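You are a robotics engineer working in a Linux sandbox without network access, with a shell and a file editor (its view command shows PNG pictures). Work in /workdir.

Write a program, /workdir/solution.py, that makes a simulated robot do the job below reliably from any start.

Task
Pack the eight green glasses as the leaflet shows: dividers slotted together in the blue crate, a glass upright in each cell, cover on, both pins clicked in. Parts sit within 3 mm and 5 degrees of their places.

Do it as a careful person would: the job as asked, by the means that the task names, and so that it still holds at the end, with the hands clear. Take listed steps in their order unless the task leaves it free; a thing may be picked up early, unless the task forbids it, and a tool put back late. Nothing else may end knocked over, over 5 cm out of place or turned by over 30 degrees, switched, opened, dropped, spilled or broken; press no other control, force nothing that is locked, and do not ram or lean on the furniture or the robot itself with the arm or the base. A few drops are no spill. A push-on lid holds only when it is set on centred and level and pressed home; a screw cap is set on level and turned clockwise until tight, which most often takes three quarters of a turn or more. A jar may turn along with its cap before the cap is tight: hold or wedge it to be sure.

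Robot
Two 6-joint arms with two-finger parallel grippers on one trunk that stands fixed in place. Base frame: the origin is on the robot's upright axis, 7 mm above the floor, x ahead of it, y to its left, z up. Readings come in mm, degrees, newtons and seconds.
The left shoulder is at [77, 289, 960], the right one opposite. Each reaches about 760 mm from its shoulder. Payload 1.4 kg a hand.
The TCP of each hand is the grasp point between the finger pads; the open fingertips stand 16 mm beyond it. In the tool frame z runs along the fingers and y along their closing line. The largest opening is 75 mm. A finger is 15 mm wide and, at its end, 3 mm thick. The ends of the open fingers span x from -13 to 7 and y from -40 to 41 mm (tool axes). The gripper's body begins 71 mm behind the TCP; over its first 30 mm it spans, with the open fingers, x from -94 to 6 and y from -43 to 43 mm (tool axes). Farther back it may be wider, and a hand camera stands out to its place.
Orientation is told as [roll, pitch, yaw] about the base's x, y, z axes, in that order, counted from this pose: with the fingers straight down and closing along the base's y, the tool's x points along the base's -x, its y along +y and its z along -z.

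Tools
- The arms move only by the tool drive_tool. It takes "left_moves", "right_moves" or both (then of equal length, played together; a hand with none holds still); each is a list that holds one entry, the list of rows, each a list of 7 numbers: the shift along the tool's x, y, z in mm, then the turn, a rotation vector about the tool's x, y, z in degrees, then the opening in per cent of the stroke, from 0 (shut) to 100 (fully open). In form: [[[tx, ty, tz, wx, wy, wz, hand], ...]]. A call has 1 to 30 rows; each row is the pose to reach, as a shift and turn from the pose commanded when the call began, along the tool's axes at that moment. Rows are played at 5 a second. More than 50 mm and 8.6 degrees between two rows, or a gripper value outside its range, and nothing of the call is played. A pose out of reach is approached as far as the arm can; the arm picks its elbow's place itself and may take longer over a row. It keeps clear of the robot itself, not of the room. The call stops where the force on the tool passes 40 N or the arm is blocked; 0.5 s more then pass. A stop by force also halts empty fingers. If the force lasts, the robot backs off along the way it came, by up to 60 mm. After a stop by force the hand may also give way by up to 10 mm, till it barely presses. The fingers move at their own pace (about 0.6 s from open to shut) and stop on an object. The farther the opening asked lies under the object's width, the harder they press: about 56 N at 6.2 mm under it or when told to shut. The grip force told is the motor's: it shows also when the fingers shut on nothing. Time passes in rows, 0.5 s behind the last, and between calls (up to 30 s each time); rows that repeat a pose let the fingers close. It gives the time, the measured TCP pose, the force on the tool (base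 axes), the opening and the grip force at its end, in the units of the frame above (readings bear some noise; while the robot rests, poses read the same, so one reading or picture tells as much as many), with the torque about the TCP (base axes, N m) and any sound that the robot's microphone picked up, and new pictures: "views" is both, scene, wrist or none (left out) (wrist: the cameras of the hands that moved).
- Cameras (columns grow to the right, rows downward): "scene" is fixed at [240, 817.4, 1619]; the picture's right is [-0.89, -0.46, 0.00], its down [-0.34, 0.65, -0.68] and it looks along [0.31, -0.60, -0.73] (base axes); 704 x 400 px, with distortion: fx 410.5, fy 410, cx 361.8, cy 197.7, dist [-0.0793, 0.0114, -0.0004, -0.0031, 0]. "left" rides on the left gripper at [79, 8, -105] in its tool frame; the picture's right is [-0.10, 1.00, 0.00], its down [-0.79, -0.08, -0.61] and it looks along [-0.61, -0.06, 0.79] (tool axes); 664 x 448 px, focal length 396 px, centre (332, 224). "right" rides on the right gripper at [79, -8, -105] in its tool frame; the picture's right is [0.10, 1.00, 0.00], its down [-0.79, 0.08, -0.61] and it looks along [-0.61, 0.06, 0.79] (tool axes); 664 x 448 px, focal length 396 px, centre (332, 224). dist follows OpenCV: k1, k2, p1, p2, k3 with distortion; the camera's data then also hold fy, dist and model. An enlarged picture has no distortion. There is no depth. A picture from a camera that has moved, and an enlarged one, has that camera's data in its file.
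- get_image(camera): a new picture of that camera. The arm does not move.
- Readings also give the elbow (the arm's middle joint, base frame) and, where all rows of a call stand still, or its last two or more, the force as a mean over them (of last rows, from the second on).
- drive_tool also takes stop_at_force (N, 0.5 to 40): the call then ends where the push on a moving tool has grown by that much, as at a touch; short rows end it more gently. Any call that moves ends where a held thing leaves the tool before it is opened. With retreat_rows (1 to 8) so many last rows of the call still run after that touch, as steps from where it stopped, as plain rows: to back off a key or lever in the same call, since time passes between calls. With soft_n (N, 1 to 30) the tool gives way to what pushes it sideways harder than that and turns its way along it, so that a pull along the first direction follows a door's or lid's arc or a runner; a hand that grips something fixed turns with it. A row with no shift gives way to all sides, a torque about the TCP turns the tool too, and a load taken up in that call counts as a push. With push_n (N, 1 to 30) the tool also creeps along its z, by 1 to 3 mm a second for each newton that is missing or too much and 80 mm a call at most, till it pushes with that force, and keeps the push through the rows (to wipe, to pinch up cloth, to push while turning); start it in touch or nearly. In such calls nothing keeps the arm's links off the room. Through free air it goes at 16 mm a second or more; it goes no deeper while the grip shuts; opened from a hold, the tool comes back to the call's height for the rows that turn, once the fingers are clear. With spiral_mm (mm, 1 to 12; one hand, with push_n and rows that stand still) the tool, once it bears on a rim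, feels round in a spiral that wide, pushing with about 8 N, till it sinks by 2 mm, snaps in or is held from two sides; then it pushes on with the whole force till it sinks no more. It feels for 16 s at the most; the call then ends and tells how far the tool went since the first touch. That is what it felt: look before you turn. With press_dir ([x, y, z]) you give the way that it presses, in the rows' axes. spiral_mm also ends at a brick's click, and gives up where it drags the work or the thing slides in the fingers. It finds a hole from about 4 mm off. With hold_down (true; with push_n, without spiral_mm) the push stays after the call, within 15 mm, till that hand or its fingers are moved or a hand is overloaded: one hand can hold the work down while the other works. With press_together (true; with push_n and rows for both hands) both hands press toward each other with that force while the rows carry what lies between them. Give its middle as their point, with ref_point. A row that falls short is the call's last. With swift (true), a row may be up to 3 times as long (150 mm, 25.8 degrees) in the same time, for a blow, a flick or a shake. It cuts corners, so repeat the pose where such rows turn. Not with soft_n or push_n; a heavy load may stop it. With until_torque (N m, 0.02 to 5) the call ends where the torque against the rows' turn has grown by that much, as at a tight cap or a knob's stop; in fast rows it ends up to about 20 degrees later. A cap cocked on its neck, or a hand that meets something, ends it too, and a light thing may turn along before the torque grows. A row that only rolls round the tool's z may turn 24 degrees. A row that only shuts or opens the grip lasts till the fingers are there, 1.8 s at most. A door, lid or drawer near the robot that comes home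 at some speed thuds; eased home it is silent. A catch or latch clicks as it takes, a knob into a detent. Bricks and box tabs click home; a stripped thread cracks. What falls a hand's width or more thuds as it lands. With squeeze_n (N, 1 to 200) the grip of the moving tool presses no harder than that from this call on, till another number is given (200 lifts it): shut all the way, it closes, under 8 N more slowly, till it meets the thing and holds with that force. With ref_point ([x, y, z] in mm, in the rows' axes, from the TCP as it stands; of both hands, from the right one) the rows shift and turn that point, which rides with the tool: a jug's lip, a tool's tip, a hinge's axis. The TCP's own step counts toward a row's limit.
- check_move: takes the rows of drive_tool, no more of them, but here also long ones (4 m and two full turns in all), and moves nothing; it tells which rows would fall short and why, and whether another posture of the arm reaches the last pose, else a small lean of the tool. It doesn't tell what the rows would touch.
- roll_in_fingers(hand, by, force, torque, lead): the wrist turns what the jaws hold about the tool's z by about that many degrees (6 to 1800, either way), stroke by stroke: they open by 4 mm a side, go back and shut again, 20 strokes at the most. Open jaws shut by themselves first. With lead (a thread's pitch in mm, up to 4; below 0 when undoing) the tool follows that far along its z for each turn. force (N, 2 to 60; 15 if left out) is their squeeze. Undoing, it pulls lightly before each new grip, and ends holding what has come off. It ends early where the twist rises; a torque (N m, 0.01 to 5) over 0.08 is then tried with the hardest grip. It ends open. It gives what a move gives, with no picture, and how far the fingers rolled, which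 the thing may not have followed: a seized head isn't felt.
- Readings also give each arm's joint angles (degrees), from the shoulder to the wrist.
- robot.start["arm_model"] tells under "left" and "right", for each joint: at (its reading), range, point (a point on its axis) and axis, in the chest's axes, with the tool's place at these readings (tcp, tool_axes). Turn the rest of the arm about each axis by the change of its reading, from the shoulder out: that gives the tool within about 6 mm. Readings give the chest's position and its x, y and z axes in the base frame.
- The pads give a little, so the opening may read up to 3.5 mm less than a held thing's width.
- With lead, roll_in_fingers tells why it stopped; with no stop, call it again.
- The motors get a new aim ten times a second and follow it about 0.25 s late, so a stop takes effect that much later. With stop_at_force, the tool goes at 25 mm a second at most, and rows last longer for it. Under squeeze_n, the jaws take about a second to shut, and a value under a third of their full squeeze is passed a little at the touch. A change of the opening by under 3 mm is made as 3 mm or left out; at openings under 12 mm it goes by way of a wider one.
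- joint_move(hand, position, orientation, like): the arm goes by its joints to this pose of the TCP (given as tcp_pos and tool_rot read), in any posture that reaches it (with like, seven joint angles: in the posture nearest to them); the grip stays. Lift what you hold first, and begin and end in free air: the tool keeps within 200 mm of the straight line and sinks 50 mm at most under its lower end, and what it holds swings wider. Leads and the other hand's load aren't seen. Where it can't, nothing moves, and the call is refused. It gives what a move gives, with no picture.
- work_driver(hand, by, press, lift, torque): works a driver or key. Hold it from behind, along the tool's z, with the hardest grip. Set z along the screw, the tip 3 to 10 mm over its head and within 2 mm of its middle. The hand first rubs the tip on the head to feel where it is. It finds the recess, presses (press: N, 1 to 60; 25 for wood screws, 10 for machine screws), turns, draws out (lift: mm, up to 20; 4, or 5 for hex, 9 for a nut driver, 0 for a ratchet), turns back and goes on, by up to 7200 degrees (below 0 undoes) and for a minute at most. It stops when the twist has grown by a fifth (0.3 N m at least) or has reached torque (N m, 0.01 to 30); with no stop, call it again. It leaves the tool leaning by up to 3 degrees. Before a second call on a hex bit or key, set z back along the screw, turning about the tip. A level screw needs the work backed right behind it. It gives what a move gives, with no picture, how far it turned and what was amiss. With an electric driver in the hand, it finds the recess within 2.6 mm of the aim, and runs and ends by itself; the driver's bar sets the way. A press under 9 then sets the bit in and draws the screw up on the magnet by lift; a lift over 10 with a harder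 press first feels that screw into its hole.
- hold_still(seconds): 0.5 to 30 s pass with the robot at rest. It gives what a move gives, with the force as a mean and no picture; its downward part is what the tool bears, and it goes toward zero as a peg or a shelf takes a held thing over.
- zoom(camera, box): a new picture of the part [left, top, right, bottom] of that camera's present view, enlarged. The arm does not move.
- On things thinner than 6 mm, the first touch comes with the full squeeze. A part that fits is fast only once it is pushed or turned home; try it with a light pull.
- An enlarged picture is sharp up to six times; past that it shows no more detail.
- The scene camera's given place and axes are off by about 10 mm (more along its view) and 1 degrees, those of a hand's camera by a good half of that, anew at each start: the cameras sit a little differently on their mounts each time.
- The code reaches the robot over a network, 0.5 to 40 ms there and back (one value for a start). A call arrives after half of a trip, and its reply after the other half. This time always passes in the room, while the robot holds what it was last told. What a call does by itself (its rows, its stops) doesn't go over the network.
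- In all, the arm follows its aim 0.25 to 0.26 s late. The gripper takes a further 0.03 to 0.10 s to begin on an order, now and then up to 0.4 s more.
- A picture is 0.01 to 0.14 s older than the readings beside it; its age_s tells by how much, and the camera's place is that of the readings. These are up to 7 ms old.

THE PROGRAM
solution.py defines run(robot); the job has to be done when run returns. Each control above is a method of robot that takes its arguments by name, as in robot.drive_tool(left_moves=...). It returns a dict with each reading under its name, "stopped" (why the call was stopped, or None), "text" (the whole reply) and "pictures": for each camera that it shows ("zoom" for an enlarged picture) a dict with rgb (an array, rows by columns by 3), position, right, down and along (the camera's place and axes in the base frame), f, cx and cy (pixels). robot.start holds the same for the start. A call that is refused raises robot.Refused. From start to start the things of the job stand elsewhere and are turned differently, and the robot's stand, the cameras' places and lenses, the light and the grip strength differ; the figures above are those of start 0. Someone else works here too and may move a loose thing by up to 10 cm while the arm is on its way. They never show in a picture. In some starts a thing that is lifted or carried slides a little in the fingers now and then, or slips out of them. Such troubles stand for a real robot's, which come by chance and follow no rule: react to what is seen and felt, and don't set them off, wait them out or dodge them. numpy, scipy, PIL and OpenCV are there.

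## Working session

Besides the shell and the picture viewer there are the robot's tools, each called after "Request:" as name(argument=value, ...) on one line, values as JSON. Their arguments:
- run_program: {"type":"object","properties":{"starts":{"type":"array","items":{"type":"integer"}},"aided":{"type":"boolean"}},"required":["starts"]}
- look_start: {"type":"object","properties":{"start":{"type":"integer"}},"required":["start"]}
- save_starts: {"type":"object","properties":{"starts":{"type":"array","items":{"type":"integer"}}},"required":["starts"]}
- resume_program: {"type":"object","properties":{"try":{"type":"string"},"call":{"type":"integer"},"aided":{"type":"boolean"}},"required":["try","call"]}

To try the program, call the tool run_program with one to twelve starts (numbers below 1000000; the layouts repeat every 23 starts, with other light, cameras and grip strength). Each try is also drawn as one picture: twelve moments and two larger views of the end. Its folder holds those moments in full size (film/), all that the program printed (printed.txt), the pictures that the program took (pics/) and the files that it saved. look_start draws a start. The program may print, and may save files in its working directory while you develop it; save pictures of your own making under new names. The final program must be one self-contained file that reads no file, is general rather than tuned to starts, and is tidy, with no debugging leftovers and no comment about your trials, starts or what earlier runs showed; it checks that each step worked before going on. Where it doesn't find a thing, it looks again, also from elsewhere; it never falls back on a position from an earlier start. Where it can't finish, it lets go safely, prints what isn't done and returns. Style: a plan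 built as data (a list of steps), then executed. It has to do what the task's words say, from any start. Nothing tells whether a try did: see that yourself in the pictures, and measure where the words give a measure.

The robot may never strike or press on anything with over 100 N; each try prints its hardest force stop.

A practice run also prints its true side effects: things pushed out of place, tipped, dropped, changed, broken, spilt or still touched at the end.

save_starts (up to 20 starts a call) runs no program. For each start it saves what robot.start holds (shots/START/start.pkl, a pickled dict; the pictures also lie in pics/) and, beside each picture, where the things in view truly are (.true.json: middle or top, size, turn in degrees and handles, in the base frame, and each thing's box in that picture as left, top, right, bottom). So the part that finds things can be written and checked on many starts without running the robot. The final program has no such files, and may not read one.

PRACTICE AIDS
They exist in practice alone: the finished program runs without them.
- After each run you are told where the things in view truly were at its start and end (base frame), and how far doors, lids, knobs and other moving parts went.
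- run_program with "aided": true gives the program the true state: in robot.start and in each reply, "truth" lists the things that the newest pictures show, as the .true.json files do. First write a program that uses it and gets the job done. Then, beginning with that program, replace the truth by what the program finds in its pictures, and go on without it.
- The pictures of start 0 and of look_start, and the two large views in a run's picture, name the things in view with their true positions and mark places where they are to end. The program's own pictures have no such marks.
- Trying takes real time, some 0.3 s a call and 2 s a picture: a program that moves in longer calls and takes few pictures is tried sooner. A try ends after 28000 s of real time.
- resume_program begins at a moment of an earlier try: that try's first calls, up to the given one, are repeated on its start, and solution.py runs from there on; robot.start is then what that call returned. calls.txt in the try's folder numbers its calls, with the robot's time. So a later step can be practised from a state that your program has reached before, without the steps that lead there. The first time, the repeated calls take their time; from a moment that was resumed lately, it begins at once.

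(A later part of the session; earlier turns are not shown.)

```bash
cd /workdir && cat src/c_vision.py src/d_arm.py
```

```text
# ---------------------------------------------------------------- pictures

Fit = namedtuple('Fit', 'frame share count spread')


class Picture:
    """A white-balanced picture from a hand's camera, whose pose in the room is `eye`."""

    def __init__(self, data, eye, gains):
        self.rgb = np.asarray(data['rgb'])
        self.focal, self.centre = data['f'], np.array([data['cx'], data['cy']]) - 0.5
        self.eye, self.gains = eye, np.float32(gains)
        self.clear = np.zeros(self.rgb.shape[:2], np.uint8)
        self.clear[3:-3, 3:-3] = 1

    def project(self, points):
        seen = apply(inverse(self.eye), points)
        return seen[..., :2] / np.maximum(seen[..., 2:], 5.0) * self.focal + self.centre

    def rays(self, pixels):
        flat = (np.asarray(pixels, float) - self.centre) / self.focal
        return unit(np.concatenate([flat, np.ones_like(flat[..., :1])], -1) @ self.eye[:3, :3].T)

    def hide(self, hulls, margin=5):
        """Marks what lies behind these convex bodies as not seen."""
        for hull in hulls:
            outline = cv2.convexHull(np.round(self.project(hull)).astype(np.int32))
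            cv2.fillConvexPoly(self.clear, outline, 0)
            cv2.polylines(self.clear, [outline], True, 0, 2 * margin)

    def without(self, hulls):
        other = copy.copy(self)
        other.clear = self.clear.copy()
        other.hide(hulls)
        return other

    def scale(self, point):
        """Pixels to a millimetre at this point."""
        return self.focal / max(np.linalg.norm(point - self.eye[:3, 3]), 60)

    def sees(self, points):
        return sample(self.clear, self.project(points), cv2.INTER_NEAREST) > 0

    def colours(self, pixels):
        """Red, green, blue and the glasses' tint at these pixels."""
        rgb = sample(as_float(self), pixels)
        red, green, blue = np.moveaxis(np.log(rgb + 10), -1, 0)
        return np.concatenate([rgb, 200 * np.clip(green - np.maximum(red, (red + blue) / 2), 0, 1)[..., None]], -1)


@lru_cache(maxsize=6)
def as_float(picture):
    return picture.rgb * picture.gains


@lru_cache(maxsize=40)
def mask(picture, colour):
    """Where the picture has this colour."""
    red, green, blue = cv2.split(cv2.log(cv2.GaussianBlur(as_float(picture), (0, 0), 0.8) + 10))
    if colour == 'blue':
        found = (blue - red > 0.33) & (blue - green > 0.13)
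    elif colour == 'yellow':
        found = (green - blue > 0.36) & (red - green > -0.09) & (red - green < 0.45)
    elif colour == 'red':
        found = (red - green > 0.5) & (green - blue < 0.3)
    elif colour == 'teal':
        found = (green - red > 0.3) & (green - blue < 0.35 * (green - red)) & (blue - green < 0.1)
    else:
        found = (green - red > 0.1) & (green - (red + blue) / 2 > 0.09) & (green - blue > 0.35 * (green - red))
    return found.astype(np.uint8)


def sample(image, pixels, how=cv2.INTER_LINEAR):
    pixels = np.asarray(pixels, np.float32)
    if not pixels.size:
        return np.zeros(pixels.shape[:-1] + image.shape[2:], image.dtype)
    rows = pixels.reshape(len(pixels) if pixels.ndim > 2 else 1, -1, 2)
    return cv2.remap(image, rows, None, how).reshape(pixels.shape[:-1] + image.shape[2:])


def seek_edges(picture, shape, frame, reach):
    """Looks across each visible edge of the shape for that edge in the picture.

    Gives the points whose edge was found, its pixel, normal and cue there, and how many were sought.
    """
    edges = shape(apply(inverse(frame), picture.eye[:3, 3]))
    edges = keep(edges, picture.sees(apply(frame, edges.points)))
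    if len(edges.cue) < 4:
        return None
    pixels = picture.project(apply(frame, edges.points))
    along = unit(picture.project(apply(frame, edges.points + 0.1 * edges.along)) - pixels)
    normal = along[:, ::-1] * [-1, 1]
    normal[((picture.project(apply(frame, edges.points + 0.1 * edges.side)) - pixels) * normal).sum(1) < 0] *= -1
    rim = int(np.clip(3.6 * picture.focal / np.linalg.norm(apply(frame, edges.points[0]) - picture.eye[:3, 3]), 4, 14))
    offsets = np.arange(-round(2 * reach) - rim, round(2 * reach) + rim + 1) / 2
    spots = pixels[:, None] + normal[:, None] * offsets[:, None]
    profile = sum(picture.colours(spots + k * along[:, None]) for k in (-1.2, 0, 1.2)) / 3

    level = profile[..., :3].mean((1, 2), keepdims=True) + 1
    profile[..., :3] = (profile[..., :3] / level) ** 2.2 * level / 2.2  # blur is even only in linear light

    def moved(by):
        return profile[:, rim + by:profile.shape[1] - rim + by]

    step = moved(2) - moved(-2)
    strength = np.einsum('nmc,nc->nm', step, CUE_WEIGHTS[edges.cue])
    strength[edges.cue == ANY] = np.linalg.norm(step[edges.cue == ANY, :, :3], axis=2)
    if RIM in edges.cue:
        core = np.mean([moved(k) for k in range(-(rim // 3), rim // 3 + 1)], 0)
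        strength[edges.cue == RIM] = (core - (moved(rim) + moved(-rim)) / 2)[edges.cue == RIM, :, 3]
    offsets = offsets[rim:-rim]
    middle = strength[:, 1:-1]
    peaks = (middle >= strength[:, :-2]) & (middle > strength[:, 2:]) & (middle > 7)
    merit = np.sqrt(np.where(peaks, middle, 0)) * np.exp(-0.5 * (offsets[1:-1] / reach) ** 2)
    outside = np.einsum('nmc,nc->nm', moved(-4), CUE_WEIGHTS[edges.cue] * (edges.cue == YELLOW)[:, None])
    merit /= 1 + (np.maximum(outside[:, 1:-1], 0) / 15) ** 2
    found = np.flatnonzero(peaks.any(1))
    best = merit[found].argmax(1) + 1
    before, top, after = (strength[found, best + k] for k in (-1, 0, 1))
    offset = offsets[best] + 0.25 * (before - after) / (before - 2 * top + after)
    return (edges.points[found], pixels[found] + normal[found] * offset[:, None], normal[found],
            edges.cue[found], len(pixels))


def nudge(change):
    return pose(change[:3], turn(change[3:]))


def difference(frame, other):
    """Shift and turn that lead from one frame to the other, in the first one's axes."""
    step = inverse(frame) @ other
    return np.r_[step[:3, 3], np.degrees(cv2.Rodrigues(step[:3, :3])[0].ravel())]


def misfit(picture, frame, points, pixels, normal):
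    """How far the edges lie from where they were found, and how that changes with the frame."""
    local = inverse(picture.eye) @ frame
    seen = apply(local, points)
    scale = picture.focal / seen[:, 2:]
    error = ((pixels - seen[:, :2] * scale - picture.centre) * normal).sum(1)
    slope = np.c_[normal, -(normal * seen[:, :2]).sum(1) / seen[:, 2]] * scale @ local[:3, :3]
    return error, np.c_[slope, np.radians(np.cross(points, slope))]


def fit(pictures, shape, guess, freedom, reaches=(12, 7, 4, 2.5), start=None):
    """Moves the shape onto its edges in the pictures; `freedom` is how far the guess may be off."""
    frame = guess if start is None else start
    prior = np.diag(1 / np.square([*freedom, 0.25]))  # the last unknown is how far edges bleed, in pixels
    for reach in reaches:
        found = [(p, seek_edges(p, shape, frame, reach)) for p in pictures]
        found = [(p, edges) for p, edges in found if edges]
        if not found:
            return Fit(guess, 0.0, 0, np.linalg.inv(prior)[:6, :6])
        signed, bleed = np.concatenate([edges[3] != ANY for _, edges in found]), 0.0
        for _ in range(4):
            error, slope = map(np.concatenate, zip(*(misfit(p, frame, *edges[:3]) for p, edges in found)))
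            slope, left = np.c_[slope, signed], error - bleed * signed
            weighted = slope.T / (1 + (3 * left / reach) ** 2) ** 2 * (2.5 / reach) ** 2
            spread = np.linalg.inv(weighted @ slope + prior)
            *change, bleed = spread @ (weighted @ error - prior @ np.r_[difference(guess, frame), 0])
            frame = frame @ nudge(change)
    count = int((abs(left) < 0.4 * reach).sum())
    return Fit(frame, count / sum(edges[4] for _, edges in found), count, spread[:6, :6])


def refit(picture, shape, guess, slack, freedom, jumps=(), margin=0.06):
    """Fits a shape whose edges may be `slack` mm from the guess; a jump away from it has to gain by the margin."""
    reach = max(slack * picture.scale(guess[:3, 3]), 4)
    reaches = np.geomspace(reach, 2.5, 2 + int(2 * math.log(reach / 2.5)))
    first = fit([picture], shape, guess, freedom, reaches)
    others = [fit([picture], shape, guess @ jump, freedom, reaches) for jump in jumps if first.share < 0.97 - margin]
    better = [other for other in others if other.share > first.share + margin and other.count > first.count]
    return max(better, key=lambda found: found.share, default=first)

# ---------------------------------------------------------------- one arm

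class Trouble(Exception):
    """A step did not go as planned."""


STIFFNESS = np.radians([80.0, 80.0, 80.0, 10.0, 10.0, 10.0])  # N m per degree
FRICTION = np.array([0.2, 0.33, 0.22, 0.16, 0.18, 0.18])  # degrees by which each joint trails its command
# What makes the hand lie elsewhere than it is read: the foot's shift and tilt, the joints' offsets,
# the sag of three joints under their load, the first joint's play and the fingers' seat.
USUAL_ERRORS = np.r_[np.zeros(11), 0.03, 0.05, 0.25, -0.75, np.zeros(6)]
ERROR_SPREAD = np.r_[[5.0] * 3, [0.6] * 2, [1.0] * 3, [3.0] * 3, 0.02, 0.03, 0.15, 0.3, [1.0] * 3, [0.4] * 3]
Sighting = namedtuple('Sighting', 'joints lag crate weight')


def weight_torques(hand, joints):
    """The arm's own weight on shoulder, elbow and wrist, in N m."""
    _, at, axes = chain(hand, joints)
    places = np.array([(at[1] + at[2]) / 2, (at[2] + at[3]) / 2, 0.25 * at[3] + 0.75 * at[4] - 55 * axes[4],
                       at[4] + 55 * axes[5]])
    weights = np.array([1.47, 0.98, 0.47, 1.1]) * 0.00981
    out = np.array([axes[1, 1], -axes[1, 0], 0.0])
    return np.array([weights[k:] @ (places[k:] - at[k + 1]) @ out for k in range(3)])


def true_pose(hand, joints, lag, errors):
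    true = joints + errors[5:11] + np.clip(lag, -0.35, 0.35) * np.r_[errors[14], [-0.08] * 5]
    true[1:4] += errors[11:14] * weight_torques(hand, joints)
    foot = pose(ARM_FOOT[hand] + errors[:3], turn((errors[3], errors[4], 0))) @ pose(-ARM_FOOT[hand])
    return foot @ forward(hand, true) @ nudge(errors[15:])


def camera_pose(data):
    left, _, right = np.linalg.svd(np.array([data['right'], data['down'], data['along']]).T)
    return pose(data['position'], left @ right)


def eased(length):
    """Shares of a way that is `length` full rows long, with a gentle start and end."""
    steps = np.r_[0.4, np.ones(max(0, math.ceil(length - 1.1))), 0.5, 0.2] if length > 0.6 else np.ones(1)
    return np.cumsum(steps) / steps.sum()


class Arm:
    """Moves one hand to true poses in the room and takes its pictures."""

    def __init__(self, robot, hand):
        self.robot, self.hand = robot, hand
        self.errors, self.room = USUAL_ERRORS.copy(), np.eye(4)
        self.heard = ''
        self.read(robot.start)
        self.aim, self.opening = self.reading, self.width
        self.told_mount = inverse(self.reading) @ camera_pose(robot.start['pictures'][hand])
        self.mount = self.told_mount
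        self.greys = []
        self.held = None
        self.grasp = self.hold = np.eye(4)  # the held thing's pose in the hand: as last seen well, and as last seen

    def read(self, reply):
        self.reading = pose(reply[self.hand + '_tcp_pos'], axes_of(reply[self.hand + '_tool_rot']))
        self.width = reply[self.hand + '_gripper_width']
        self.posture = reply[self.hand + '_joint angles']
        self.heard += reply.get('text', '')

    @property
    def joints(self):
        return backward(self.hand, self.reading)[0]

    @property
    def lag(self):
        return backward(self.hand, self.aim)[0] - self.joints

    @property
    def tool(self):
        return self.room @ true_pose(self.hand, self.joints, self.lag, self.errors)

    @property
    def holding(self):
        return self.held is not None and self.width > 0.4 * self.held.kind.widths.min()

    def tool_at(self, joints):
        return self.room @ true_pose(self.hand, joints, np.zeros(6), self.errors)

    def reach(self, tools):
        """Roughly the joints for many true poses, and the room left to the arm's limits."""
        foot = self.room @ pose(ARM_FOOT[self.hand] + self.errors[:3], turn((*self.errors[3:5], 0)))
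        offsets = self.errors[5:11] + np.r_[0, self.errors[11:14] * [10, 5, 0.5], 0, 0]
        return backward(self.hand, pose(ARM_FOOT[self.hand]) @ inverse(foot) @ tools, offsets)

    def joints_for(self, goal):
        joints = self.reach(goal)[0]
        for _ in range(3):
            joints = joints + self.reach(goal)[0] - self.reach(self.tool_at(joints))[0]
        return joints

    def relax(self):
        """Commands the pose at which the hand is; after that the commanded pose is known exactly."""
        self.aim = self.reading
        with contextlib.suppress(self.robot.Refused):
            self.read(self.robot.joint_move(hand=self.hand, position=self.aim[:3, 3].tolist(),
                                            orientation=rpy_of(self.aim).tolist(), like=list(self.posture)))

    def play(self, aims, **options):
        """Commands these poses, one to a row."""
        path = [self.aim]
        for aim in aims:
            start, step = path[-1], difference(path[-1], aim)
            parts = max(1, math.ceil(max(np.linalg.norm(step[:3]) / 48, np.linalg.norm(step[3:]) / 8.3)))
            path += [start @ nudge(step * (k + 1) / parts) for k in range(parts)]
        opening = float(np.clip(100 * self.opening / STROKE, 0, 100))
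        for first in range(1, len(path), 30):
            rows = [difference(self.aim, aim).tolist() + [opening] for aim in path[first:first + 30]]
            reply = self.robot.drive_tool(**{self.hand + '_moves': [rows]}, **options)
            self.read(reply)
            self.aim = path[first:first + 30][-1]
            if reply['stopped'] or 'out of reach' in reply['text']:
                self.relax()
            if reply['stopped']:
                raise Trouble(f'the {self.hand} arm was stopped: {reply["stopped"]}')

    def give(self, joints, force, point=(0, 0, 0)):
        """How far the commands must lead the joints for this point of the tool to exert that force."""
        tool, at, axes = chain(self.hand, joints)
        return np.cross(axes, apply(tool, point) - at) @ force / 1000 / STIFFNESS

    def follow(self, way, **options):
        if self.held:
            middle = apply(self.hold, self.held.kind.middle)
            way = [joints + self.give(joints, UP * self.held.kind.weight, middle) for joints in way]
        self.play([forward(self.hand, joints) for joints in way], **options)

    def slide(self, goal, pace=12.0):
        """Goes straight to a true pose, `pace` mm a row, leading each joint by its friction."""
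        start = self.tool
        step = difference(start, goal)
        length = max(np.linalg.norm(step[:3]) / pace, np.linalg.norm(step[3:]) / 5)
        way = np.array([self.joints_for(start @ nudge(step * share)) for share in (0, *eased(length))])
        self.follow(way[1:] + np.clip((way[1:] - way[0]) / 0.1, -1, 1) * FRICTION)

    def settle(self, goal, within=0.8, pace=12.0):
        """Goes to a true pose in free air until the hand, and what it holds, is that near to it sideways."""
        points = apply(self.hold, self.held.kind.hull) if self.held else [(0, 0, 10)]
        extra = np.zeros(3)
        for attempt in range(7):
            misses = apply(goal, points) - apply(self.tool, points)
            if np.hypot(*misses.T[:2]).max() < within + 0.08 * attempt and abs(misses[:, 2].mean()) < 1.5 * within:
                break
            extra += 0.4 * np.clip(misses.mean(0), -3, 3) * (attempt > 0)
            self.slide(pose(extra) @ goal, pace)

    def press(self, force):
        """Presses straight down with about this force."""
        lead = self.give(self.joints, -UP * force, (0, 0, 10))
        start, end = backward(self.hand, self.aim)[0], self.joints + lead + np.clip(lead, -FRICTION, FRICTION)
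        self.follow([start + (end - start) * share for share in (*eased(abs(end - start).max() / 1.2), 1)])

    def grip(self, width, **options):
        rows = 2 + int(abs(width - self.width) / 20)
        self.opening = width
        self.play([self.aim] * rows, **options)

    def picture(self, box=None):
        if box is None:
            data = self.robot.get_image(camera=self.hand)['pictures'][self.hand]
            self.reading = camera_pose(data) @ inverse(self.told_mount)
            grey = np.median(np.asarray(data['rgb'])[-10:, 260:400].reshape(-1, 3), 0) + 1.0
            self.greys.append(grey / grey.mean())
        else:
            data = self.robot.zoom(camera=self.hand, box=box)['pictures']['zoom']
        picture = Picture(data, self.tool @ self.mount, 1 / np.median(self.greys, 0))
        picture.hide([apply(self.tool, hull) for hull in gripper_hulls(self.width)])
        return picture

    def find_fingers(self):
        """Learns from the open fingers' outline how the camera sits on the hand."""
        picture = self.picture()
        picture.eye, picture.clear[:] = self.told_mount, 1
        edges = finger_edges(self.width)
        starts = [pose(self.told_mount[:3, :3] @ offset)
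                  for offset in itertools.product((0, -4, 4), (0, -4, 4), (0, -10, 10))]
        for start in starts:
            found = fit([picture], lambda eye: edges, np.eye(4), (8, 8, 8, 0.3, 0.3, 0.3), (16, 10, 6, 3, 2), start)
            if found.share > 0.82:
                self.mount = inverse(found.frame) @ self.told_mount
                return True
        return False

    def sighting(self, seen, spread):
        """A record of the crate's pose in the camera's frame, from where the arm is now."""
        spread = spread * 0.5 + np.diag([0.3, 0.3, 0.3, 0.06, 0.06, 0.06]) ** 2
        return Sighting(self.joints, self.lag, self.mount @ seen, np.linalg.cholesky(np.linalg.inv(spread)).T)

    def calibrate(self, sightings):
        """Finds the arm's errors with which all sightings show one level crate; gives it and their misses."""
        def seen(errors):
            return [true_pose(self.hand, s.joints, s.lag, errors) @ s.crate for s in sightings]

        first = levelled(seen(self.errors)[-1])

        def crate(x):
            return first @ nudge([*x[-4:-1], 0, 0, x[-1]])

        def misses(x):
            return [difference(facing(crate(x), frame), frame) for frame in seen(USUAL_ERRORS + x[:-4] * ERROR_SPREAD)]

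        def cost(x):
            return np.concatenate([s.weight @ miss for s, miss in zip(sightings, misses(x))] + [x[:-4]])

        def lengths(costs):
            return np.linalg.norm(costs[:6 * len(sightings)].reshape(-1, 6), axis=1)

        x = np.r_[(self.errors - USUAL_ERRORS) / ERROR_SPREAD, np.zeros(4)]
        for robust in (False, False, True, True):
            now = cost(x)
            slopes = np.array([(cost(x + step) - now) / 0.01 for step in 0.01 * np.eye(len(x))]).T
            trust = np.ones(len(now))
            if robust:
                trust[:6 * len(sightings)] = np.repeat(1 / np.hypot(1, lengths(now) / 5), 6)
            x -= np.linalg.lstsq(slopes * trust[:, None], now * trust, rcond=None)[0]
        self.errors = USUAL_ERRORS + x[:-4] * ERROR_SPREAD
        return crate(x), lengths(cost(x))
```

```bash
cd /workdir && cat src/e_find.py src/f_bench.py
```

```text
# ---------------------------------------------------------------- finding things

class Grid:
    """Level cells over the reach of the arms."""

    def __init__(self, cell):
        self.cell, self.corner = cell, np.array([100.0, -900.0])
        self.xy = np.stack(np.meshgrid(np.arange(100, 920, cell), np.arange(-900, 900, cell), indexing='ij'), -1)

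    def level(self, height):
        return np.concatenate([self.xy, np.full(self.xy.shape[:2] + (1,), height)], -1).astype(np.float32)

    def at(self, values, points):
        cells = (np.asarray(points)[..., :2] - self.corner) / self.cell
        return sample(values.astype(np.float32), cells[..., ::-1])

    def flatten(self, picture, image, height):
        """The image as it would lie on a level plane, and where that plane is seen."""
        local = inverse(picture.eye)
        lens = np.array([[picture.focal, 0, picture.centre[0]], [0, picture.focal, picture.centre[1]], [0, 0, 1]])
        warp = lens @ np.c_[local[:3, 1] * self.cell, local[:3, 0] * self.cell, apply(local, [*self.corner, height])]
        flat, seen = (cv2.warpPerspective(np.float32(source), warp, self.xy.shape[1::-1],
                                          flags=cv2.WARP_INVERSE_MAP | cv2.INTER_LINEAR)
                      for source in (image, picture.clear))
        seen *= apply(local, self.level(height))[..., 2] > 0
        return flat * seen, seen


COARSE, FINE = Grid(4.0), Grid(2.0)


def best_fit(fits, enough):
    """The best of these fits, or the first that is good enough."""
    best = None
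    for found in fits:
        if best is None or found.share > best.share:
            best = found
        if best.share > enough:
            break
    return best


def find_crate(picture, table, shape, slack):
    """The best fit of the crate; `slack` is how many degrees the camera may be off."""
    blue, seen = COARSE.flatten(picture, mask(picture, 'blue'), table + 30)
    votes = blue - 0.4 * seen
    spots = np.stack(np.meshgrid(*[np.arange(-50, 51) * COARSE.cell] * 2, indexing='ij'), -1)
    guesses = []
    for yaw in range(0, 180, 6):
        beyond = (abs(spots @ turn((0, 0, yaw))[:2, :2]) - [CRATE_LENGTH, CRATE_WIDTH]).max(-1)
        score = cv2.filter2D(votes, -1, np.float32(2 * (beyond < 0)) - (beyond < 16), borderType=cv2.BORDER_CONSTANT)
        best = np.unravel_index(score.argmax(), score.shape)
        guesses.append((score[best], shift(*COARSE.xy[best], table) @ spin(z=yaw)))
    score, guess = max(guesses, key=lambda pair: pair[0])
    if score < 400:
        return None
    toward = unit(picture.eye[:3, 3] - guess[:3, 3])
    freedom = (40, 40, 40, slack, slack, 10)
    starts = (pose(nearer * toward) @ guess @ shift(along) @ spin(z=yaw)
              for yaw, nearer, along in itertools.product((0, -5, 5), (0, -22, 22), (0, -18, 18)))
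    found = best_fit((fit([picture], shape, guess, freedom, (20, 14, 10, 7, 5, 3.5, 2.5, 2.5), start)
                      for start in starts), 0.86)
    return found if found.share > 0.72 and found.count > 90 else None


def footprint(picture, image, heights):
    """The cells over which the image is set at all these heights, as far as they are seen."""
    layers = [FINE.flatten(picture, image, height) for height in heights]
    return (np.all([(flat > 0.5) | (seen < 0.9) for flat, seen in layers], 0)
            & (np.sum([flat > 0.5 for flat, _ in layers], 0) > len(heights) / 2)).astype(np.uint8)


def patches(cells, least):
    """Middle, heading, length and width of each patch of at least this many cells."""
    count, labels, sizes, _ = cv2.connectedComponentsWithStats(cells)
    for label in range(1, count):
        if sizes[label, cv2.CC_STAT_AREA] >= least:
            middle, (a, b), angle = cv2.minAreaRect(np.float32(FINE.xy[labels == label]))
            yield middle, angle if a > b else angle + 90, max(a, b), min(a, b)


def find_dividers(kind, picture, table):
    yellow = cv2.dilate(mask(picture, 'yellow'), np.ones((3, 3)))
    cells = cv2.dilate(footprint(picture, yellow, table + BOARD + np.array([12, 24, 36])), np.ones((5, 5)))
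    length = 2 * kind.hull[:, 0].max()
    for middle, yaw, seen, _ in patches(cells, 120):
        if 0.55 * length < seen < length + 45:
            guess = shift(*middle, table + BOARD) @ spin(z=yaw)
            yield best_fit((fit([picture], kind.shape, guess @ shift(side * (seen - 8 - length) / 2),
                                (10, 8, 3, 1.5, 0.7, 4)) for side in (0, -1, 1)), 0.85)


def find_covers(kind, picture, table):
    cells = footprint(picture, mask(picture, 'blue'), table + BOARD + np.array([47, 53, 59]))
    for middle, yaw, length, width in patches(cells, 60):
        if 45 < length < 100 and width < 36:
            guess = shift(*middle, table + BOARD) @ spin(z=yaw)
            turns = [(0, 0, 0), (0, 0, -5), (0, 0, 5), (14, 0, 0), (-14, 0, 0), (0, 8, 0), (0, -8, 0)]
            yield best_fit((fit([picture], kind.shape, guess @ shift(z=53) @ spin(*off) @ shift(z=-53),
                                (8, 8, 5, 2, 2, 6), (16, 11, 7, 4, 2.5)) for off in turns), 0.8)


def find_glasses(kind, picture, table):
    outlines, _ = cv2.findContours(cv2.morphologyEx(mask(picture, 'green'), cv2.MORPH_CLOSE, np.ones((9, 9))),
                                   cv2.RETR_EXTERNAL, cv2.CHAIN_APPROX_SIMPLE)
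    green = cv2.drawContours(np.zeros_like(picture.clear), outlines, -1, 1, -1)
    tint = picture.colours(np.stack(np.meshgrid(*map(np.arange, green.shape[::-1])), -1))[..., 3]
    ridge = cv2.GaussianBlur(np.clip(cv2.morphologyEx(cv2.GaussianBlur(tint, (0, 0), 0.8), cv2.MORPH_TOPHAT,
                                                      np.ones((7, 7))) / 14 - 0.3, 0, 1), (0, 0), 1.5)
    depth = cv2.GaussianBlur(cv2.distanceTransform(footprint(picture, green, table + np.array([20, 40, 60])),
                                                   cv2.DIST_L2, 5), (0, 0), 1.5) * FINE.cell
    stances = [shift(z=33 + lift) for lift in (0, BOARD)]
    stances += [shift(z=38) @ spin(z=way) @ spin(y=lean) for lean in (11, 22) for way in range(0, 360, 30)]
    stances = np.array([shift(x, y) @ stance @ shift(z=-33) for x in range(-12, 13, 2) for y in range(-12, 13, 2)
                        for stance in stances])
    rims, bodies, beside = (np.einsum('nij,mj->nmi', stances[:, :3, :3], points) + stances[:, None, :3, 3] for points in
                            (GLASS_RIM.points[::2], ring([(10, 15)]), ring([(0, 27)])))
    for cell in np.argwhere((depth > 10) & (depth >= ndimage.maximum_filter(depth, 19))):
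        foot = np.array([*FINE.xy[tuple(cell)], table])
        score = sum(weight * sample(image, picture.project(points + foot)).mean(1) for weight, image, points in
                    ((1, ridge, rims), (0.2, green, bodies), (-0.2, green, beside)))
        upright = stances[:, 2, 2] > 0.999
        picks = [np.where(upright, score, -1).argmax(), *np.argsort(np.where(upright, 1, -score))[:3]]
        yield best_fit((fit([picture], kind.shape, pose(foot) @ stances[k],
                            (5, 5, 4, 1, 1, 1) if upright[k] else (7, 7, 3, 8, 8, 1), (6, 4, 2.5, 2.5))
                        for k in picks), 0.8)


PIN_CORE = ring([(2, 2), (9, 2), (40, 9)])


def find_pins(kind, picture, table):
    red = cv2.morphologyEx(mask(picture, 'red'), cv2.MORPH_OPEN, np.ones((3, 3))) * picture.clear
    count, _, sizes, centres = cv2.connectedComponentsWithStats(red)
    for area, ray in zip(sizes[1:, cv2.CC_STAT_AREA], picture.rays(centres[1:])):
        def place(height):
            return picture.eye[:3, 3] + ray * (table + height - picture.eye[2, 3]) / ray[2]

        scale = picture.focal / np.linalg.norm(place(20) - picture.eye[:3, 3])
        if ray[2] < -0.3 and 200 < area / scale ** 2 < 1500:
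            lying = [pose(place(15)) @ spin(z=way) @ spin(y=87) for way in range(0, 360, 12)]
            lying.sort(key=lambda guess: -sample(red, picture.project(apply(guess @ shift(z=-27), PIN_CORE))).mean())
            guesses = [(guess, (4, 5, 5, 10, 2, 1), [spin(y=-18), spin(y=18)]) for guess in lying[:2]]
            guesses.append((pose(place(31)), (5, 5, 5, 2, 2, 1), []))
            found = best_fit((refit(picture, placed(kind.shape, shift(z=-27)), guess, 5, *rest)
                              for guess, *rest in guesses), 0.95)
            yield found._replace(frame=found.frame @ shift(z=-27))


def find_holders(kind, picture, table):
    """The holder shows by its two holes, each of them dark or with a pin standing in it."""
    bright, seen = FINE.flatten(picture, cv2.log(cv2.GaussianBlur(as_float(picture).max(-1), (0, 0), 1) + 10),
                                table + BOARD + HOLDER_SIZE[2])
    dark = cv2.morphologyEx(bright, cv2.MORPH_BLACKHAT, np.ones((8, 8))) * (seen > 0.99) > 0.3
    holes = [middle for middle, _, length, width in patches(np.uint8(dark), 6) if length < 12 and width > 3.5]
    holes += [pin.frame[:2, 3] for pin in find_pins(PIN, picture, table) if tilt(pin.frame) < 20]
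    for a, b in itertools.combinations(np.array(holes), 2):
        if abs(np.linalg.norm(b - a) - 2 * HOLDER_HOLE) < 5:
            guess = shift(*(a + b) / 2, table + BOARD) @ spin(z=math.degrees(math.atan2(*(b - a)[::-1])))
            yield fit([picture], kind.shape, guess, (3, 3, 2, 1, 1, 3), (5, 3, 2.5))


FINDERS = {LONG: find_dividers, SHORT: find_dividers, COVER: find_covers, GLASS: find_glasses, PIN: find_pins,
           HOLDER: find_holders}


def stances(kind):
    """Ways in which a fallen thing may rest, by slant and heading, and how unusual each slant is."""
    if kind.round:
        slants = [(spin(y=lean), lean not in (0, 87, 180)) for lean in (0, 25, 45, 60, 75, 87, 100, 120, 150, 180)]
    else:
        slants = [(spin(y=pitch) @ spin(x=roll), bool(pitch) + bool(roll % 90))
                  for pitch in (0, 10, 22, 40) for roll in range(0, 360 if pitch else 181, 15)]
    ways = np.array([spin(z=way) for way in range(0, 360, 10 if kind.round else 4)])
    return np.array([ways @ slant for slant, _ in slants]), np.array([[odd] for _, odd in slants])


def match_outline(kind, picture, table, outline):
    """The frames of the thing's middle at which it best fills this outline."""
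    turns, odd = stances(kind)
    points = kind.hull if kind.round else corners(*kind.bulk[0])
    points = (points - kind.middle) @ turns[..., :3, :3].swapaxes(2, 3)
    ways, eye = circle(0, 1, 1, ANY, 16).points[:, :2].T, picture.eye[:3, 3]
    extent = (outline @ ways).max(0)
    costs, places = [], []
    for level in (0, BOARD, 22, 36, 49, 63, 77):
        pixels = np.tile(ways @ extent / 8, turns.shape[:2] + (1,))
        for _ in range(2):
            rays = picture.rays(pixels)
            place = eye + rays * (table + level - points[..., 2:].min(2) - eye[2]) / np.minimum(rays[..., 2:], -0.2)
            lack = extent - (picture.project(points + place[:, :, None]) @ ways).max(2)
            pixels += lack @ ways.T / 8
        costs.append(np.mean(np.where(lack > 0, lack, -0.5 * lack), -1) * (1 + 0.15 * odd) + 0.3 * odd)
        places.append(place)
    levels, costs = np.argmin(costs, 0), np.min(costs, 0)
    picks = [(slant, costs[slant].argmin() - back) for slant in np.argsort(costs.min(1))[:8]
             for back in (0, turns.shape[1] // 2)]
    return [pose(places[levels[pick]][pick]) @ turns[pick] for pick in picks]


def find_fallen(kind, picture, table):
    """Finds a thing also where it has fallen over or rests on something."""
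    for level in (0, -BOARD, 20, 40, 66) if kind in (GLASS, COVER) else (0,):
        yield from FINDERS[kind](kind, picture, table + level)
    patch = cv2.morphologyEx(mask(picture, kind.colour) * picture.clear, cv2.MORPH_OPEN, np.ones((3, 3)))
    outlines, _ = cv2.findContours(cv2.morphologyEx(patch, cv2.MORPH_CLOSE, np.ones((19, 19))),
                                   cv2.RETR_EXTERNAL, cv2.CHAIN_APPROX_SIMPLE)
    for outline in sorted(outlines, key=cv2.contourArea)[-4:]:
        if cv2.contourArea(outline) > 400 and kind is not COVER:
            found = best_fit((refit(picture, kind.centred(guess), guess, 5, (5, 5, 5, 5, 5, 5))
                              for guess in match_outline(kind, picture, table, outline[:, 0])), 0.97)
            yield found._replace(frame=found.frame @ pose(-kind.middle), share=found.share - 0.08)


def find(kind, pictures, table, known=(), finder=None):
    """The things of this kind that the pictures show besides the known ones, the surest first."""
    scored = []
    for picture in pictures:
        for found in (finder or FINDERS[kind])(kind, picture, table):
            seen = picture.sees(apply(found.frame, kind.hull)).mean()
            if found.share > 0.55 and found.count > 24 and seen > 0.45:
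                scored.append((found.share + 0.5 * seen, found.frame))
    things = [thing for thing in known if FINDERS.get(thing.kind) is FINDERS[kind]]
    for _, frame in sorted(scored, key=lambda pair: -pair[0]):
        thing = Thing(kind, frame)
        if not any(other.contains(thing.middle) for other in things):
            things.append(thing)
    return [thing for thing in things if thing not in known]

# ---------------------------------------------------------------- the bench and the ways over it

Block = namedtuple('Block', 'frame half round skin', defaults=(0.0,))


def block(frame, low, high, is_round=False):
    low, high = np.array(low, float), np.array(high, float)
    return Block(frame @ pose((low + high) / 2), (high - low) / 2, is_round)


def blocks_of(kind, frame):
    return [block(frame, low, high, kind.round) for low, high in kind.bulk]


ROBOT_TOP = block(np.eye(4), (-100, -435, 800), (146, 435, 895))._replace(skin=26.0)


def gaps(blocks, balls):
    """For each group of balls (x, y, z, radius), its distance from the nearest block."""
    points = np.ascontiguousarray(balls[..., :3].reshape(-1, 3).T)
    least = np.full(points.shape[1], 200.0)
    frames = np.reshape([part.frame for part in blocks], (-1, 4, 4))
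    halves = np.reshape([part.half for part in blocks], (-1, 3))
    apart = np.maximum(points.min(1) - frames[:, :3, 3], frames[:, :3, 3] - points.max(1))
    near = (apart < np.einsum('nij,nj->ni', abs(frames[:, :3, :3]), halves) + 80).all(1)
    for frame, half, is_round, skin in itertools.compress(blocks, near):
        beyond = abs(frame[:3, :3].T @ (points - frame[:3, 3:]))
        if is_round:
            beyond[0], beyond[1] = np.sqrt(beyond[0] ** 2 + beyond[1] ** 2), 0
        beyond -= half[:, None]
        least = np.minimum(least, np.sqrt((np.maximum(beyond, 0) ** 2).sum(0)) + np.minimum(beyond.max(0), 0) - skin)
    return (least.reshape(balls.shape[:-1]) - balls[..., 3]).min(-1)


def balls_at(frames, balls):
    """The balls as they lie at each of many frames."""
    points = balls[..., :3] @ frames[:, :3, :3].transpose(0, 2, 1) + frames[:, None, :3, 3]
    return np.concatenate([points, np.broadcast_to(balls[..., 3:], points.shape[:2] + (1,))], -1)


def as_balls(points, radius=0.0):
    return np.c_[points, np.full(len(points), radius)]


def wrist_balls(hand, tools):
    palm = tools[:, :3, 3] - TOOL_SIDE * tools[:, :3, 0] - TOOL_LENGTH * tools[:, :3, 2]
    return as_balls(palm - 62 * unit(np.cross(np.cross(UP, palm - ARM_FOOT[hand]), tools[:, :3, 2])), 38)[:, None]


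class Bench:
    """What is known of the table and the things on it."""

    def __init__(self):
        self.table = ARM_FOOT['left'][2] - 220.0  # only to aim the first looks; then it is measured
        self.things = []
        self.clutter = []
        self.fallen = {}  # for each kind, from where the last thing fell
        self.stood, self.spots = [], []  # on the boards: where glasses stood, and where things can be set down
        self.bare = np.zeros(COARSE.xy.shape[:2])  # how far the table is bare around each cell
        self.unseen(480.0)

    def unseen(self, middle):
        """Until the things are found, the hands keep well over the table and away from its back."""
        level = shift(z=self.table)
        self.clutter = [block(level, (150, -900, 0), (1000, 900, 95)),
                        block(level, (middle + 170, -900, 0), (1200, 900, 330))]

    def of(self, *kinds):
        return [thing for thing in self.things if thing.kind in kinds]

    def missing(self, kind):
        return kind.count - len(self.of(kind))

    def loose(self, kind):
        return [thing for thing in self.of(kind) if thing.seat is None]

    @property
    def crate(self):
        return self.of(CRATE)[0]

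    @property
    def packed(self):
        return [thing for thing in self.things if thing.seat is not None]

    def vacant(self, kind):
        return [seat for seat in SEATS[kind] if not any(thing.is_in(seat) for thing in self.of(kind))]

    def strays(self, kind):
        """The things of this kind that are in or on the crate, but not properly in a seat."""
        return [thing for thing in self.of(kind) if not any(thing.is_in(seat) for seat in SEATS[kind])
                and (abs(apply(inverse(self.crate.frame), thing.middle)[:2]) < [CRATE_LENGTH, CRATE_WIDTH]).all()]

    def crate_shape(self):
        """What shows of the crate as it is packed by now."""
        if not self.packed:
            return EMPTY_CRATE
        covers = [placed(COVER.shape, thing.seat) for thing in self.packed if thing.kind is COVER]
        dividers = [placed(thing.kind.seated, thing.seat) for thing in self.packed if thing.kind in (LONG, SHORT)]
        return together([CRATE_FLANGES, *covers] if covers else [CRATE_RIM, *dividers])

    def set_crate(self, frame):
        self.crate.frame = facing(frame, self.crate.frame)
        for thing in self.packed:
            thing.frame = self.crate.frame @ thing.seat

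    def vacate(self, thing):
        """Notes where a board is flat, as a thing is lifted off it."""
        height = thing.frame[2, 3] - self.table - BOARD
        if tilt(thing.frame) < 3 and abs(height) < 3.5:
            frame = shift(z=-height) @ levelled(thing.frame)
            if thing.kind is COVER:
                self.spots += list(apply(frame, lattice(*box(100, 25, 0, 0), 50)))
            if thing.kind is GLASS:
                self.spots += [(frame[:3, 3] + a + b) / 3 for a, b in itertools.combinations(self.stood, 2)]
                self.stood.append(frame[:3, 3])

    def lose(self, thing, frame):
        """Notes that a thing has fallen from this frame."""
        if thing.kind is CRATE:
            self.set_crate(shift(z=self.table - frame[2, 3]) @ levelled(frame))
        else:
            self.things.remove(thing)
        self.fallen[thing.kind] = apply(frame, thing.kind.middle)

    @property
    def fixed(self):
        return [ROBOT_TOP, block(shift(z=self.table), (100, -1000, -40), (1200, 1000, 0))] + self.clutter

    def blocks(self, skip=()):
        if any(thing and thing.kind is CRATE for thing in skip):
            skip = [*skip, *self.packed]
        return [part for thing in self.things if thing not in skip for part in blocks_of(thing.kind, thing.frame)]

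    def clearance(self, arm, tools):
        """How far hand, wrist and load stay from everything else at each of these poses."""
        balls = gripper_balls(max(arm.width, arm.opening))
        if arm.held:
            balls = np.r_[balls, as_balls(apply(arm.hold, arm.held.kind.hull))]
        return gaps(self.fixed + self.blocks([arm.held]),
                    np.concatenate([balls_at(tools, balls), wrist_balls(arm.hand, tools)], 1))

    def travel(self, arm, goal):
        """Takes the hand to a true pose, in an arc over whatever is in the way."""
        start, end = backward(arm.hand, arm.aim)[0], arm.joints_for(goal)
        time = np.linspace(0, 1, 41)[:, None]
        options = []
        for arc in (0, 4, 9, 15, 23):
            share = np.clip((time - 0.1) / 0.8, 0, 1) if arc else time
            rise = np.sin(np.pi / 2 * np.clip(3 * np.minimum(time, 1 - time), 0, 1))
            way = start + (end - start) * share ** 2 * (3 - 2 * share) + arc * rise * [0, -1, 0, 1, 0, 0]
            way = np.clip(way, np.minimum(JOINT_LOW, np.minimum(start, end)), np.maximum(JOINT_HIGH, np.maximum(start, end)))
            tools = np.array([arm.tool_at(joints) for joints in way])
            free = self.clearance(arm, tools)
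            gone = np.r_[0, np.cumsum(np.linalg.norm(np.diff(tools[:, :3, 3], axis=0), axis=1))]
            wanted = np.minimum(22, np.minimum(free[0] + 0.3 * gone, free[-1] + 0.3 * (gone[-1] - gone)) - 3)
            options.append(((wanted - free).max(), arc, way, tools))
            if options[-1][0] <= 0:
                break
        _, _, way, tools = min(options, key=lambda option: option[0] + 0.1 * option[1])
        steps = np.array([difference(a, b) for a, b in zip(tools, tools[1:])])
        rows = np.maximum(np.linalg.norm(steps[:, :3], axis=1) / (30 if arm.held else 42),
                          np.linalg.norm(steps[:, 3:], axis=1) / 8)
        rows = np.r_[0, np.cumsum(rows + 1e-6)]
        arm.follow([[np.interp(share * rows[-1], rows, joint) for joint in way.T] for share in eased(rows[-1])]
                   + [end])

    def views(self, arm, points, distances, direction=UP, leans=(0, 12, 24, 36), pixel=(0, -95)):
        """Free tool poses that look at the points: the poses, their joints, the share seen and the lean."""
        target = np.mean(points, 0)
        sight = unit([*pixel, 396.0])
        aiming = pose(axes=Rotation.align_vectors([-UP], [sight])[0].as_matrix()) @ inverse(arm.mount)
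        base = pose(target, Rotation.align_vectors([unit(direction)], [UP])[0].as_matrix())
        rolls = np.array([spin(z=roll) for roll in range(0, 360, 15)])
        seats = [(lean, base @ spin(z=around) @ spin(y=lean) @ shift(z=distance)) for distance in distances
                 for lean in leans for around in range(0, 360, 45 if lean else 360)]
        tools = np.concatenate([seat @ rolls @ aiming for _, seat in seats])
        lean = np.repeat([lean for lean, _ in seats], len(rolls))
        joints, room = arm.reach(tools)
        good = np.flatnonzero((room > 4) & (abs(joints[:, 0]) < 95) & (joints[:, 1] > -25) & (joints[:, 2] < 140))
        if len(good):
            good = good[self.clearance(arm, tools[good]) > 22]
        return tools[good], joints[good], self.shares(arm, tools[good], points), lean[good]

    @staticmethod
    def shares(arm, tools, points):
        """How many of the points the hand's camera sees from each of these poses."""
        blank = Picture({'rgb': np.zeros((448, 664, 3), np.uint8), 'f': 396.0, 'cx': 332, 'cy': 224}, arm.mount, 1)
        load = [apply(arm.hold, arm.held.kind.opaque)] if arm.held else []
        blank.hide(gripper_hulls(arm.width if arm.held else arm.opening) + load, 12)
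        blank.clear[:14] = 0
        return blank.sees((points - tools[:, None, :3, 3]) @ tools[:, :3, :3]).mean(-1)

    def look(self, arm, points, distances, direction=UP, **options):
        """A picture of the points from the handiest place that shows them well."""
        tools, joints, share, lean = self.views(arm, points, distances, direction, **options)
        if not len(tools):
            raise Trouble(f'the {arm.hand} hand finds no place to look from')
        self.travel(arm, tools[np.argmin(0.3 * lean - 60 * share + 0.08 * abs(joints - arm.joints).max(1))])
        return arm.picture()

    def peek(self, arm, tool, points, aside=0):
        """A picture of the points from near this pose, or so far to its side, with the hand turned as it is there."""
        shifts = np.array([(x, y, z) for x in range(-160, 161, 32) for y in range(-160, 161, 32) for z in (0, 40)])
        tools = np.array([pose(offset) for offset in shifts]) @ tool
        merit = 600 * np.minimum(self.shares(arm, tools, points), 0.7) - np.linalg.norm(shifts, axis=1)
        merit += 2 * np.minimum(abs(shifts @ tool[:3, 1]), aside)
        merit -= 1000 * (arm.reach(tools)[1] < 0.5) + 20 * np.maximum(12 - self.clearance(arm, tools), 0)
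        self.travel(arm, tools[merit.argmax()])
        return arm.picture()

    def map_table(self, albums):
        """Finds from each hand's pictures where the table is bare, and where a cloth lies on it."""
        def beside(thing):
            return (abs(apply(inverse(levelled(thing.frame)), COARSE.level(0))[..., :2]) - thing.kind.hull.max(0)[:2]).max(-1)

        around = beside(self.crate)
        bare, cloth = np.zeros((2,) + around.shape)
        for pictures in albums:
            flats = []
            for picture in pictures:
                teal, seen = COARSE.flatten(picture, mask(picture, 'teal'), self.table + 30)
                cloth += teal - 0.5 * seen
                red, green, blue = cv2.split(cv2.log(cv2.GaussianBlur(as_float(picture), (0, 0), 1.5) + 10))
                crate, seen = COARSE.flatten(picture, mask(picture, 'blue'), self.table)
                tints = [COARSE.flatten(picture, image, self.table)[0] for image in (blue - red, blue - green, -green)]
                flats.append((np.stack(tints, -1), (seen > 0.99) & (crate < 0.01)))
            usual = np.median(np.concatenate([flat[seen & (around > 4) & (around < 40)] for flat, seen in flats]), 0)
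            for flat, seen in flats:
                bare += seen * ((abs(flat - usual - [0.05, 0.03, 0.1]) < [0.1, 0.065, 0.4]).all(-1) - 0.45)
        bare = ndimage.binary_closing(ndimage.binary_opening(bare > 0) | (around < 4), iterations=2)
        for thing in self.of(COVER, LONG, SHORT):  # their board is nearly of the table's colour
            bare &= beside(thing) > (18 if thing.kind is COVER else 60)
        labels, _ = ndimage.label(bare)
        self.bare = ndimage.distance_transform_edt(labels == labels.flat[around.argmin()]) * COARSE.cell
        cloth = ndimage.binary_opening(ndimage.binary_closing(cloth > 0, iterations=3), iterations=4)
        self.clutter = [self.backdrop()]
        for heap, height in ((cloth, 60), (ndimage.binary_erosion(cloth, iterations=6), 125)):
            for row in range(0, len(heap), 7):
                for part in ndimage.find_objects(np.uint8(heap[row:row + 7])):
                    cells = COARSE.xy[row:row + 7][part]
                    self.clutter.append(block(shift(z=self.table), (*cells[0, 0] - 2, 0), (*cells[-1, -1] + 2, height)))

    def backdrop(self):
        """What stands behind the things is not known, so the hands keep out of there."""
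        yaw = np.median([wrap(heading(thing.frame), 180) for thing in self.of(LONG, SHORT, COVER)] or [0])
        frame = shift(z=self.table) @ spin(z=yaw)
        depth = max(apply(inverse(frame), thing.hull)[:, 0].max() for thing in self.of(CRATE, COVER, LONG, GLASS))
        return block(frame, (depth + 65, -1200, 0), (1400, 1200, 330))
```

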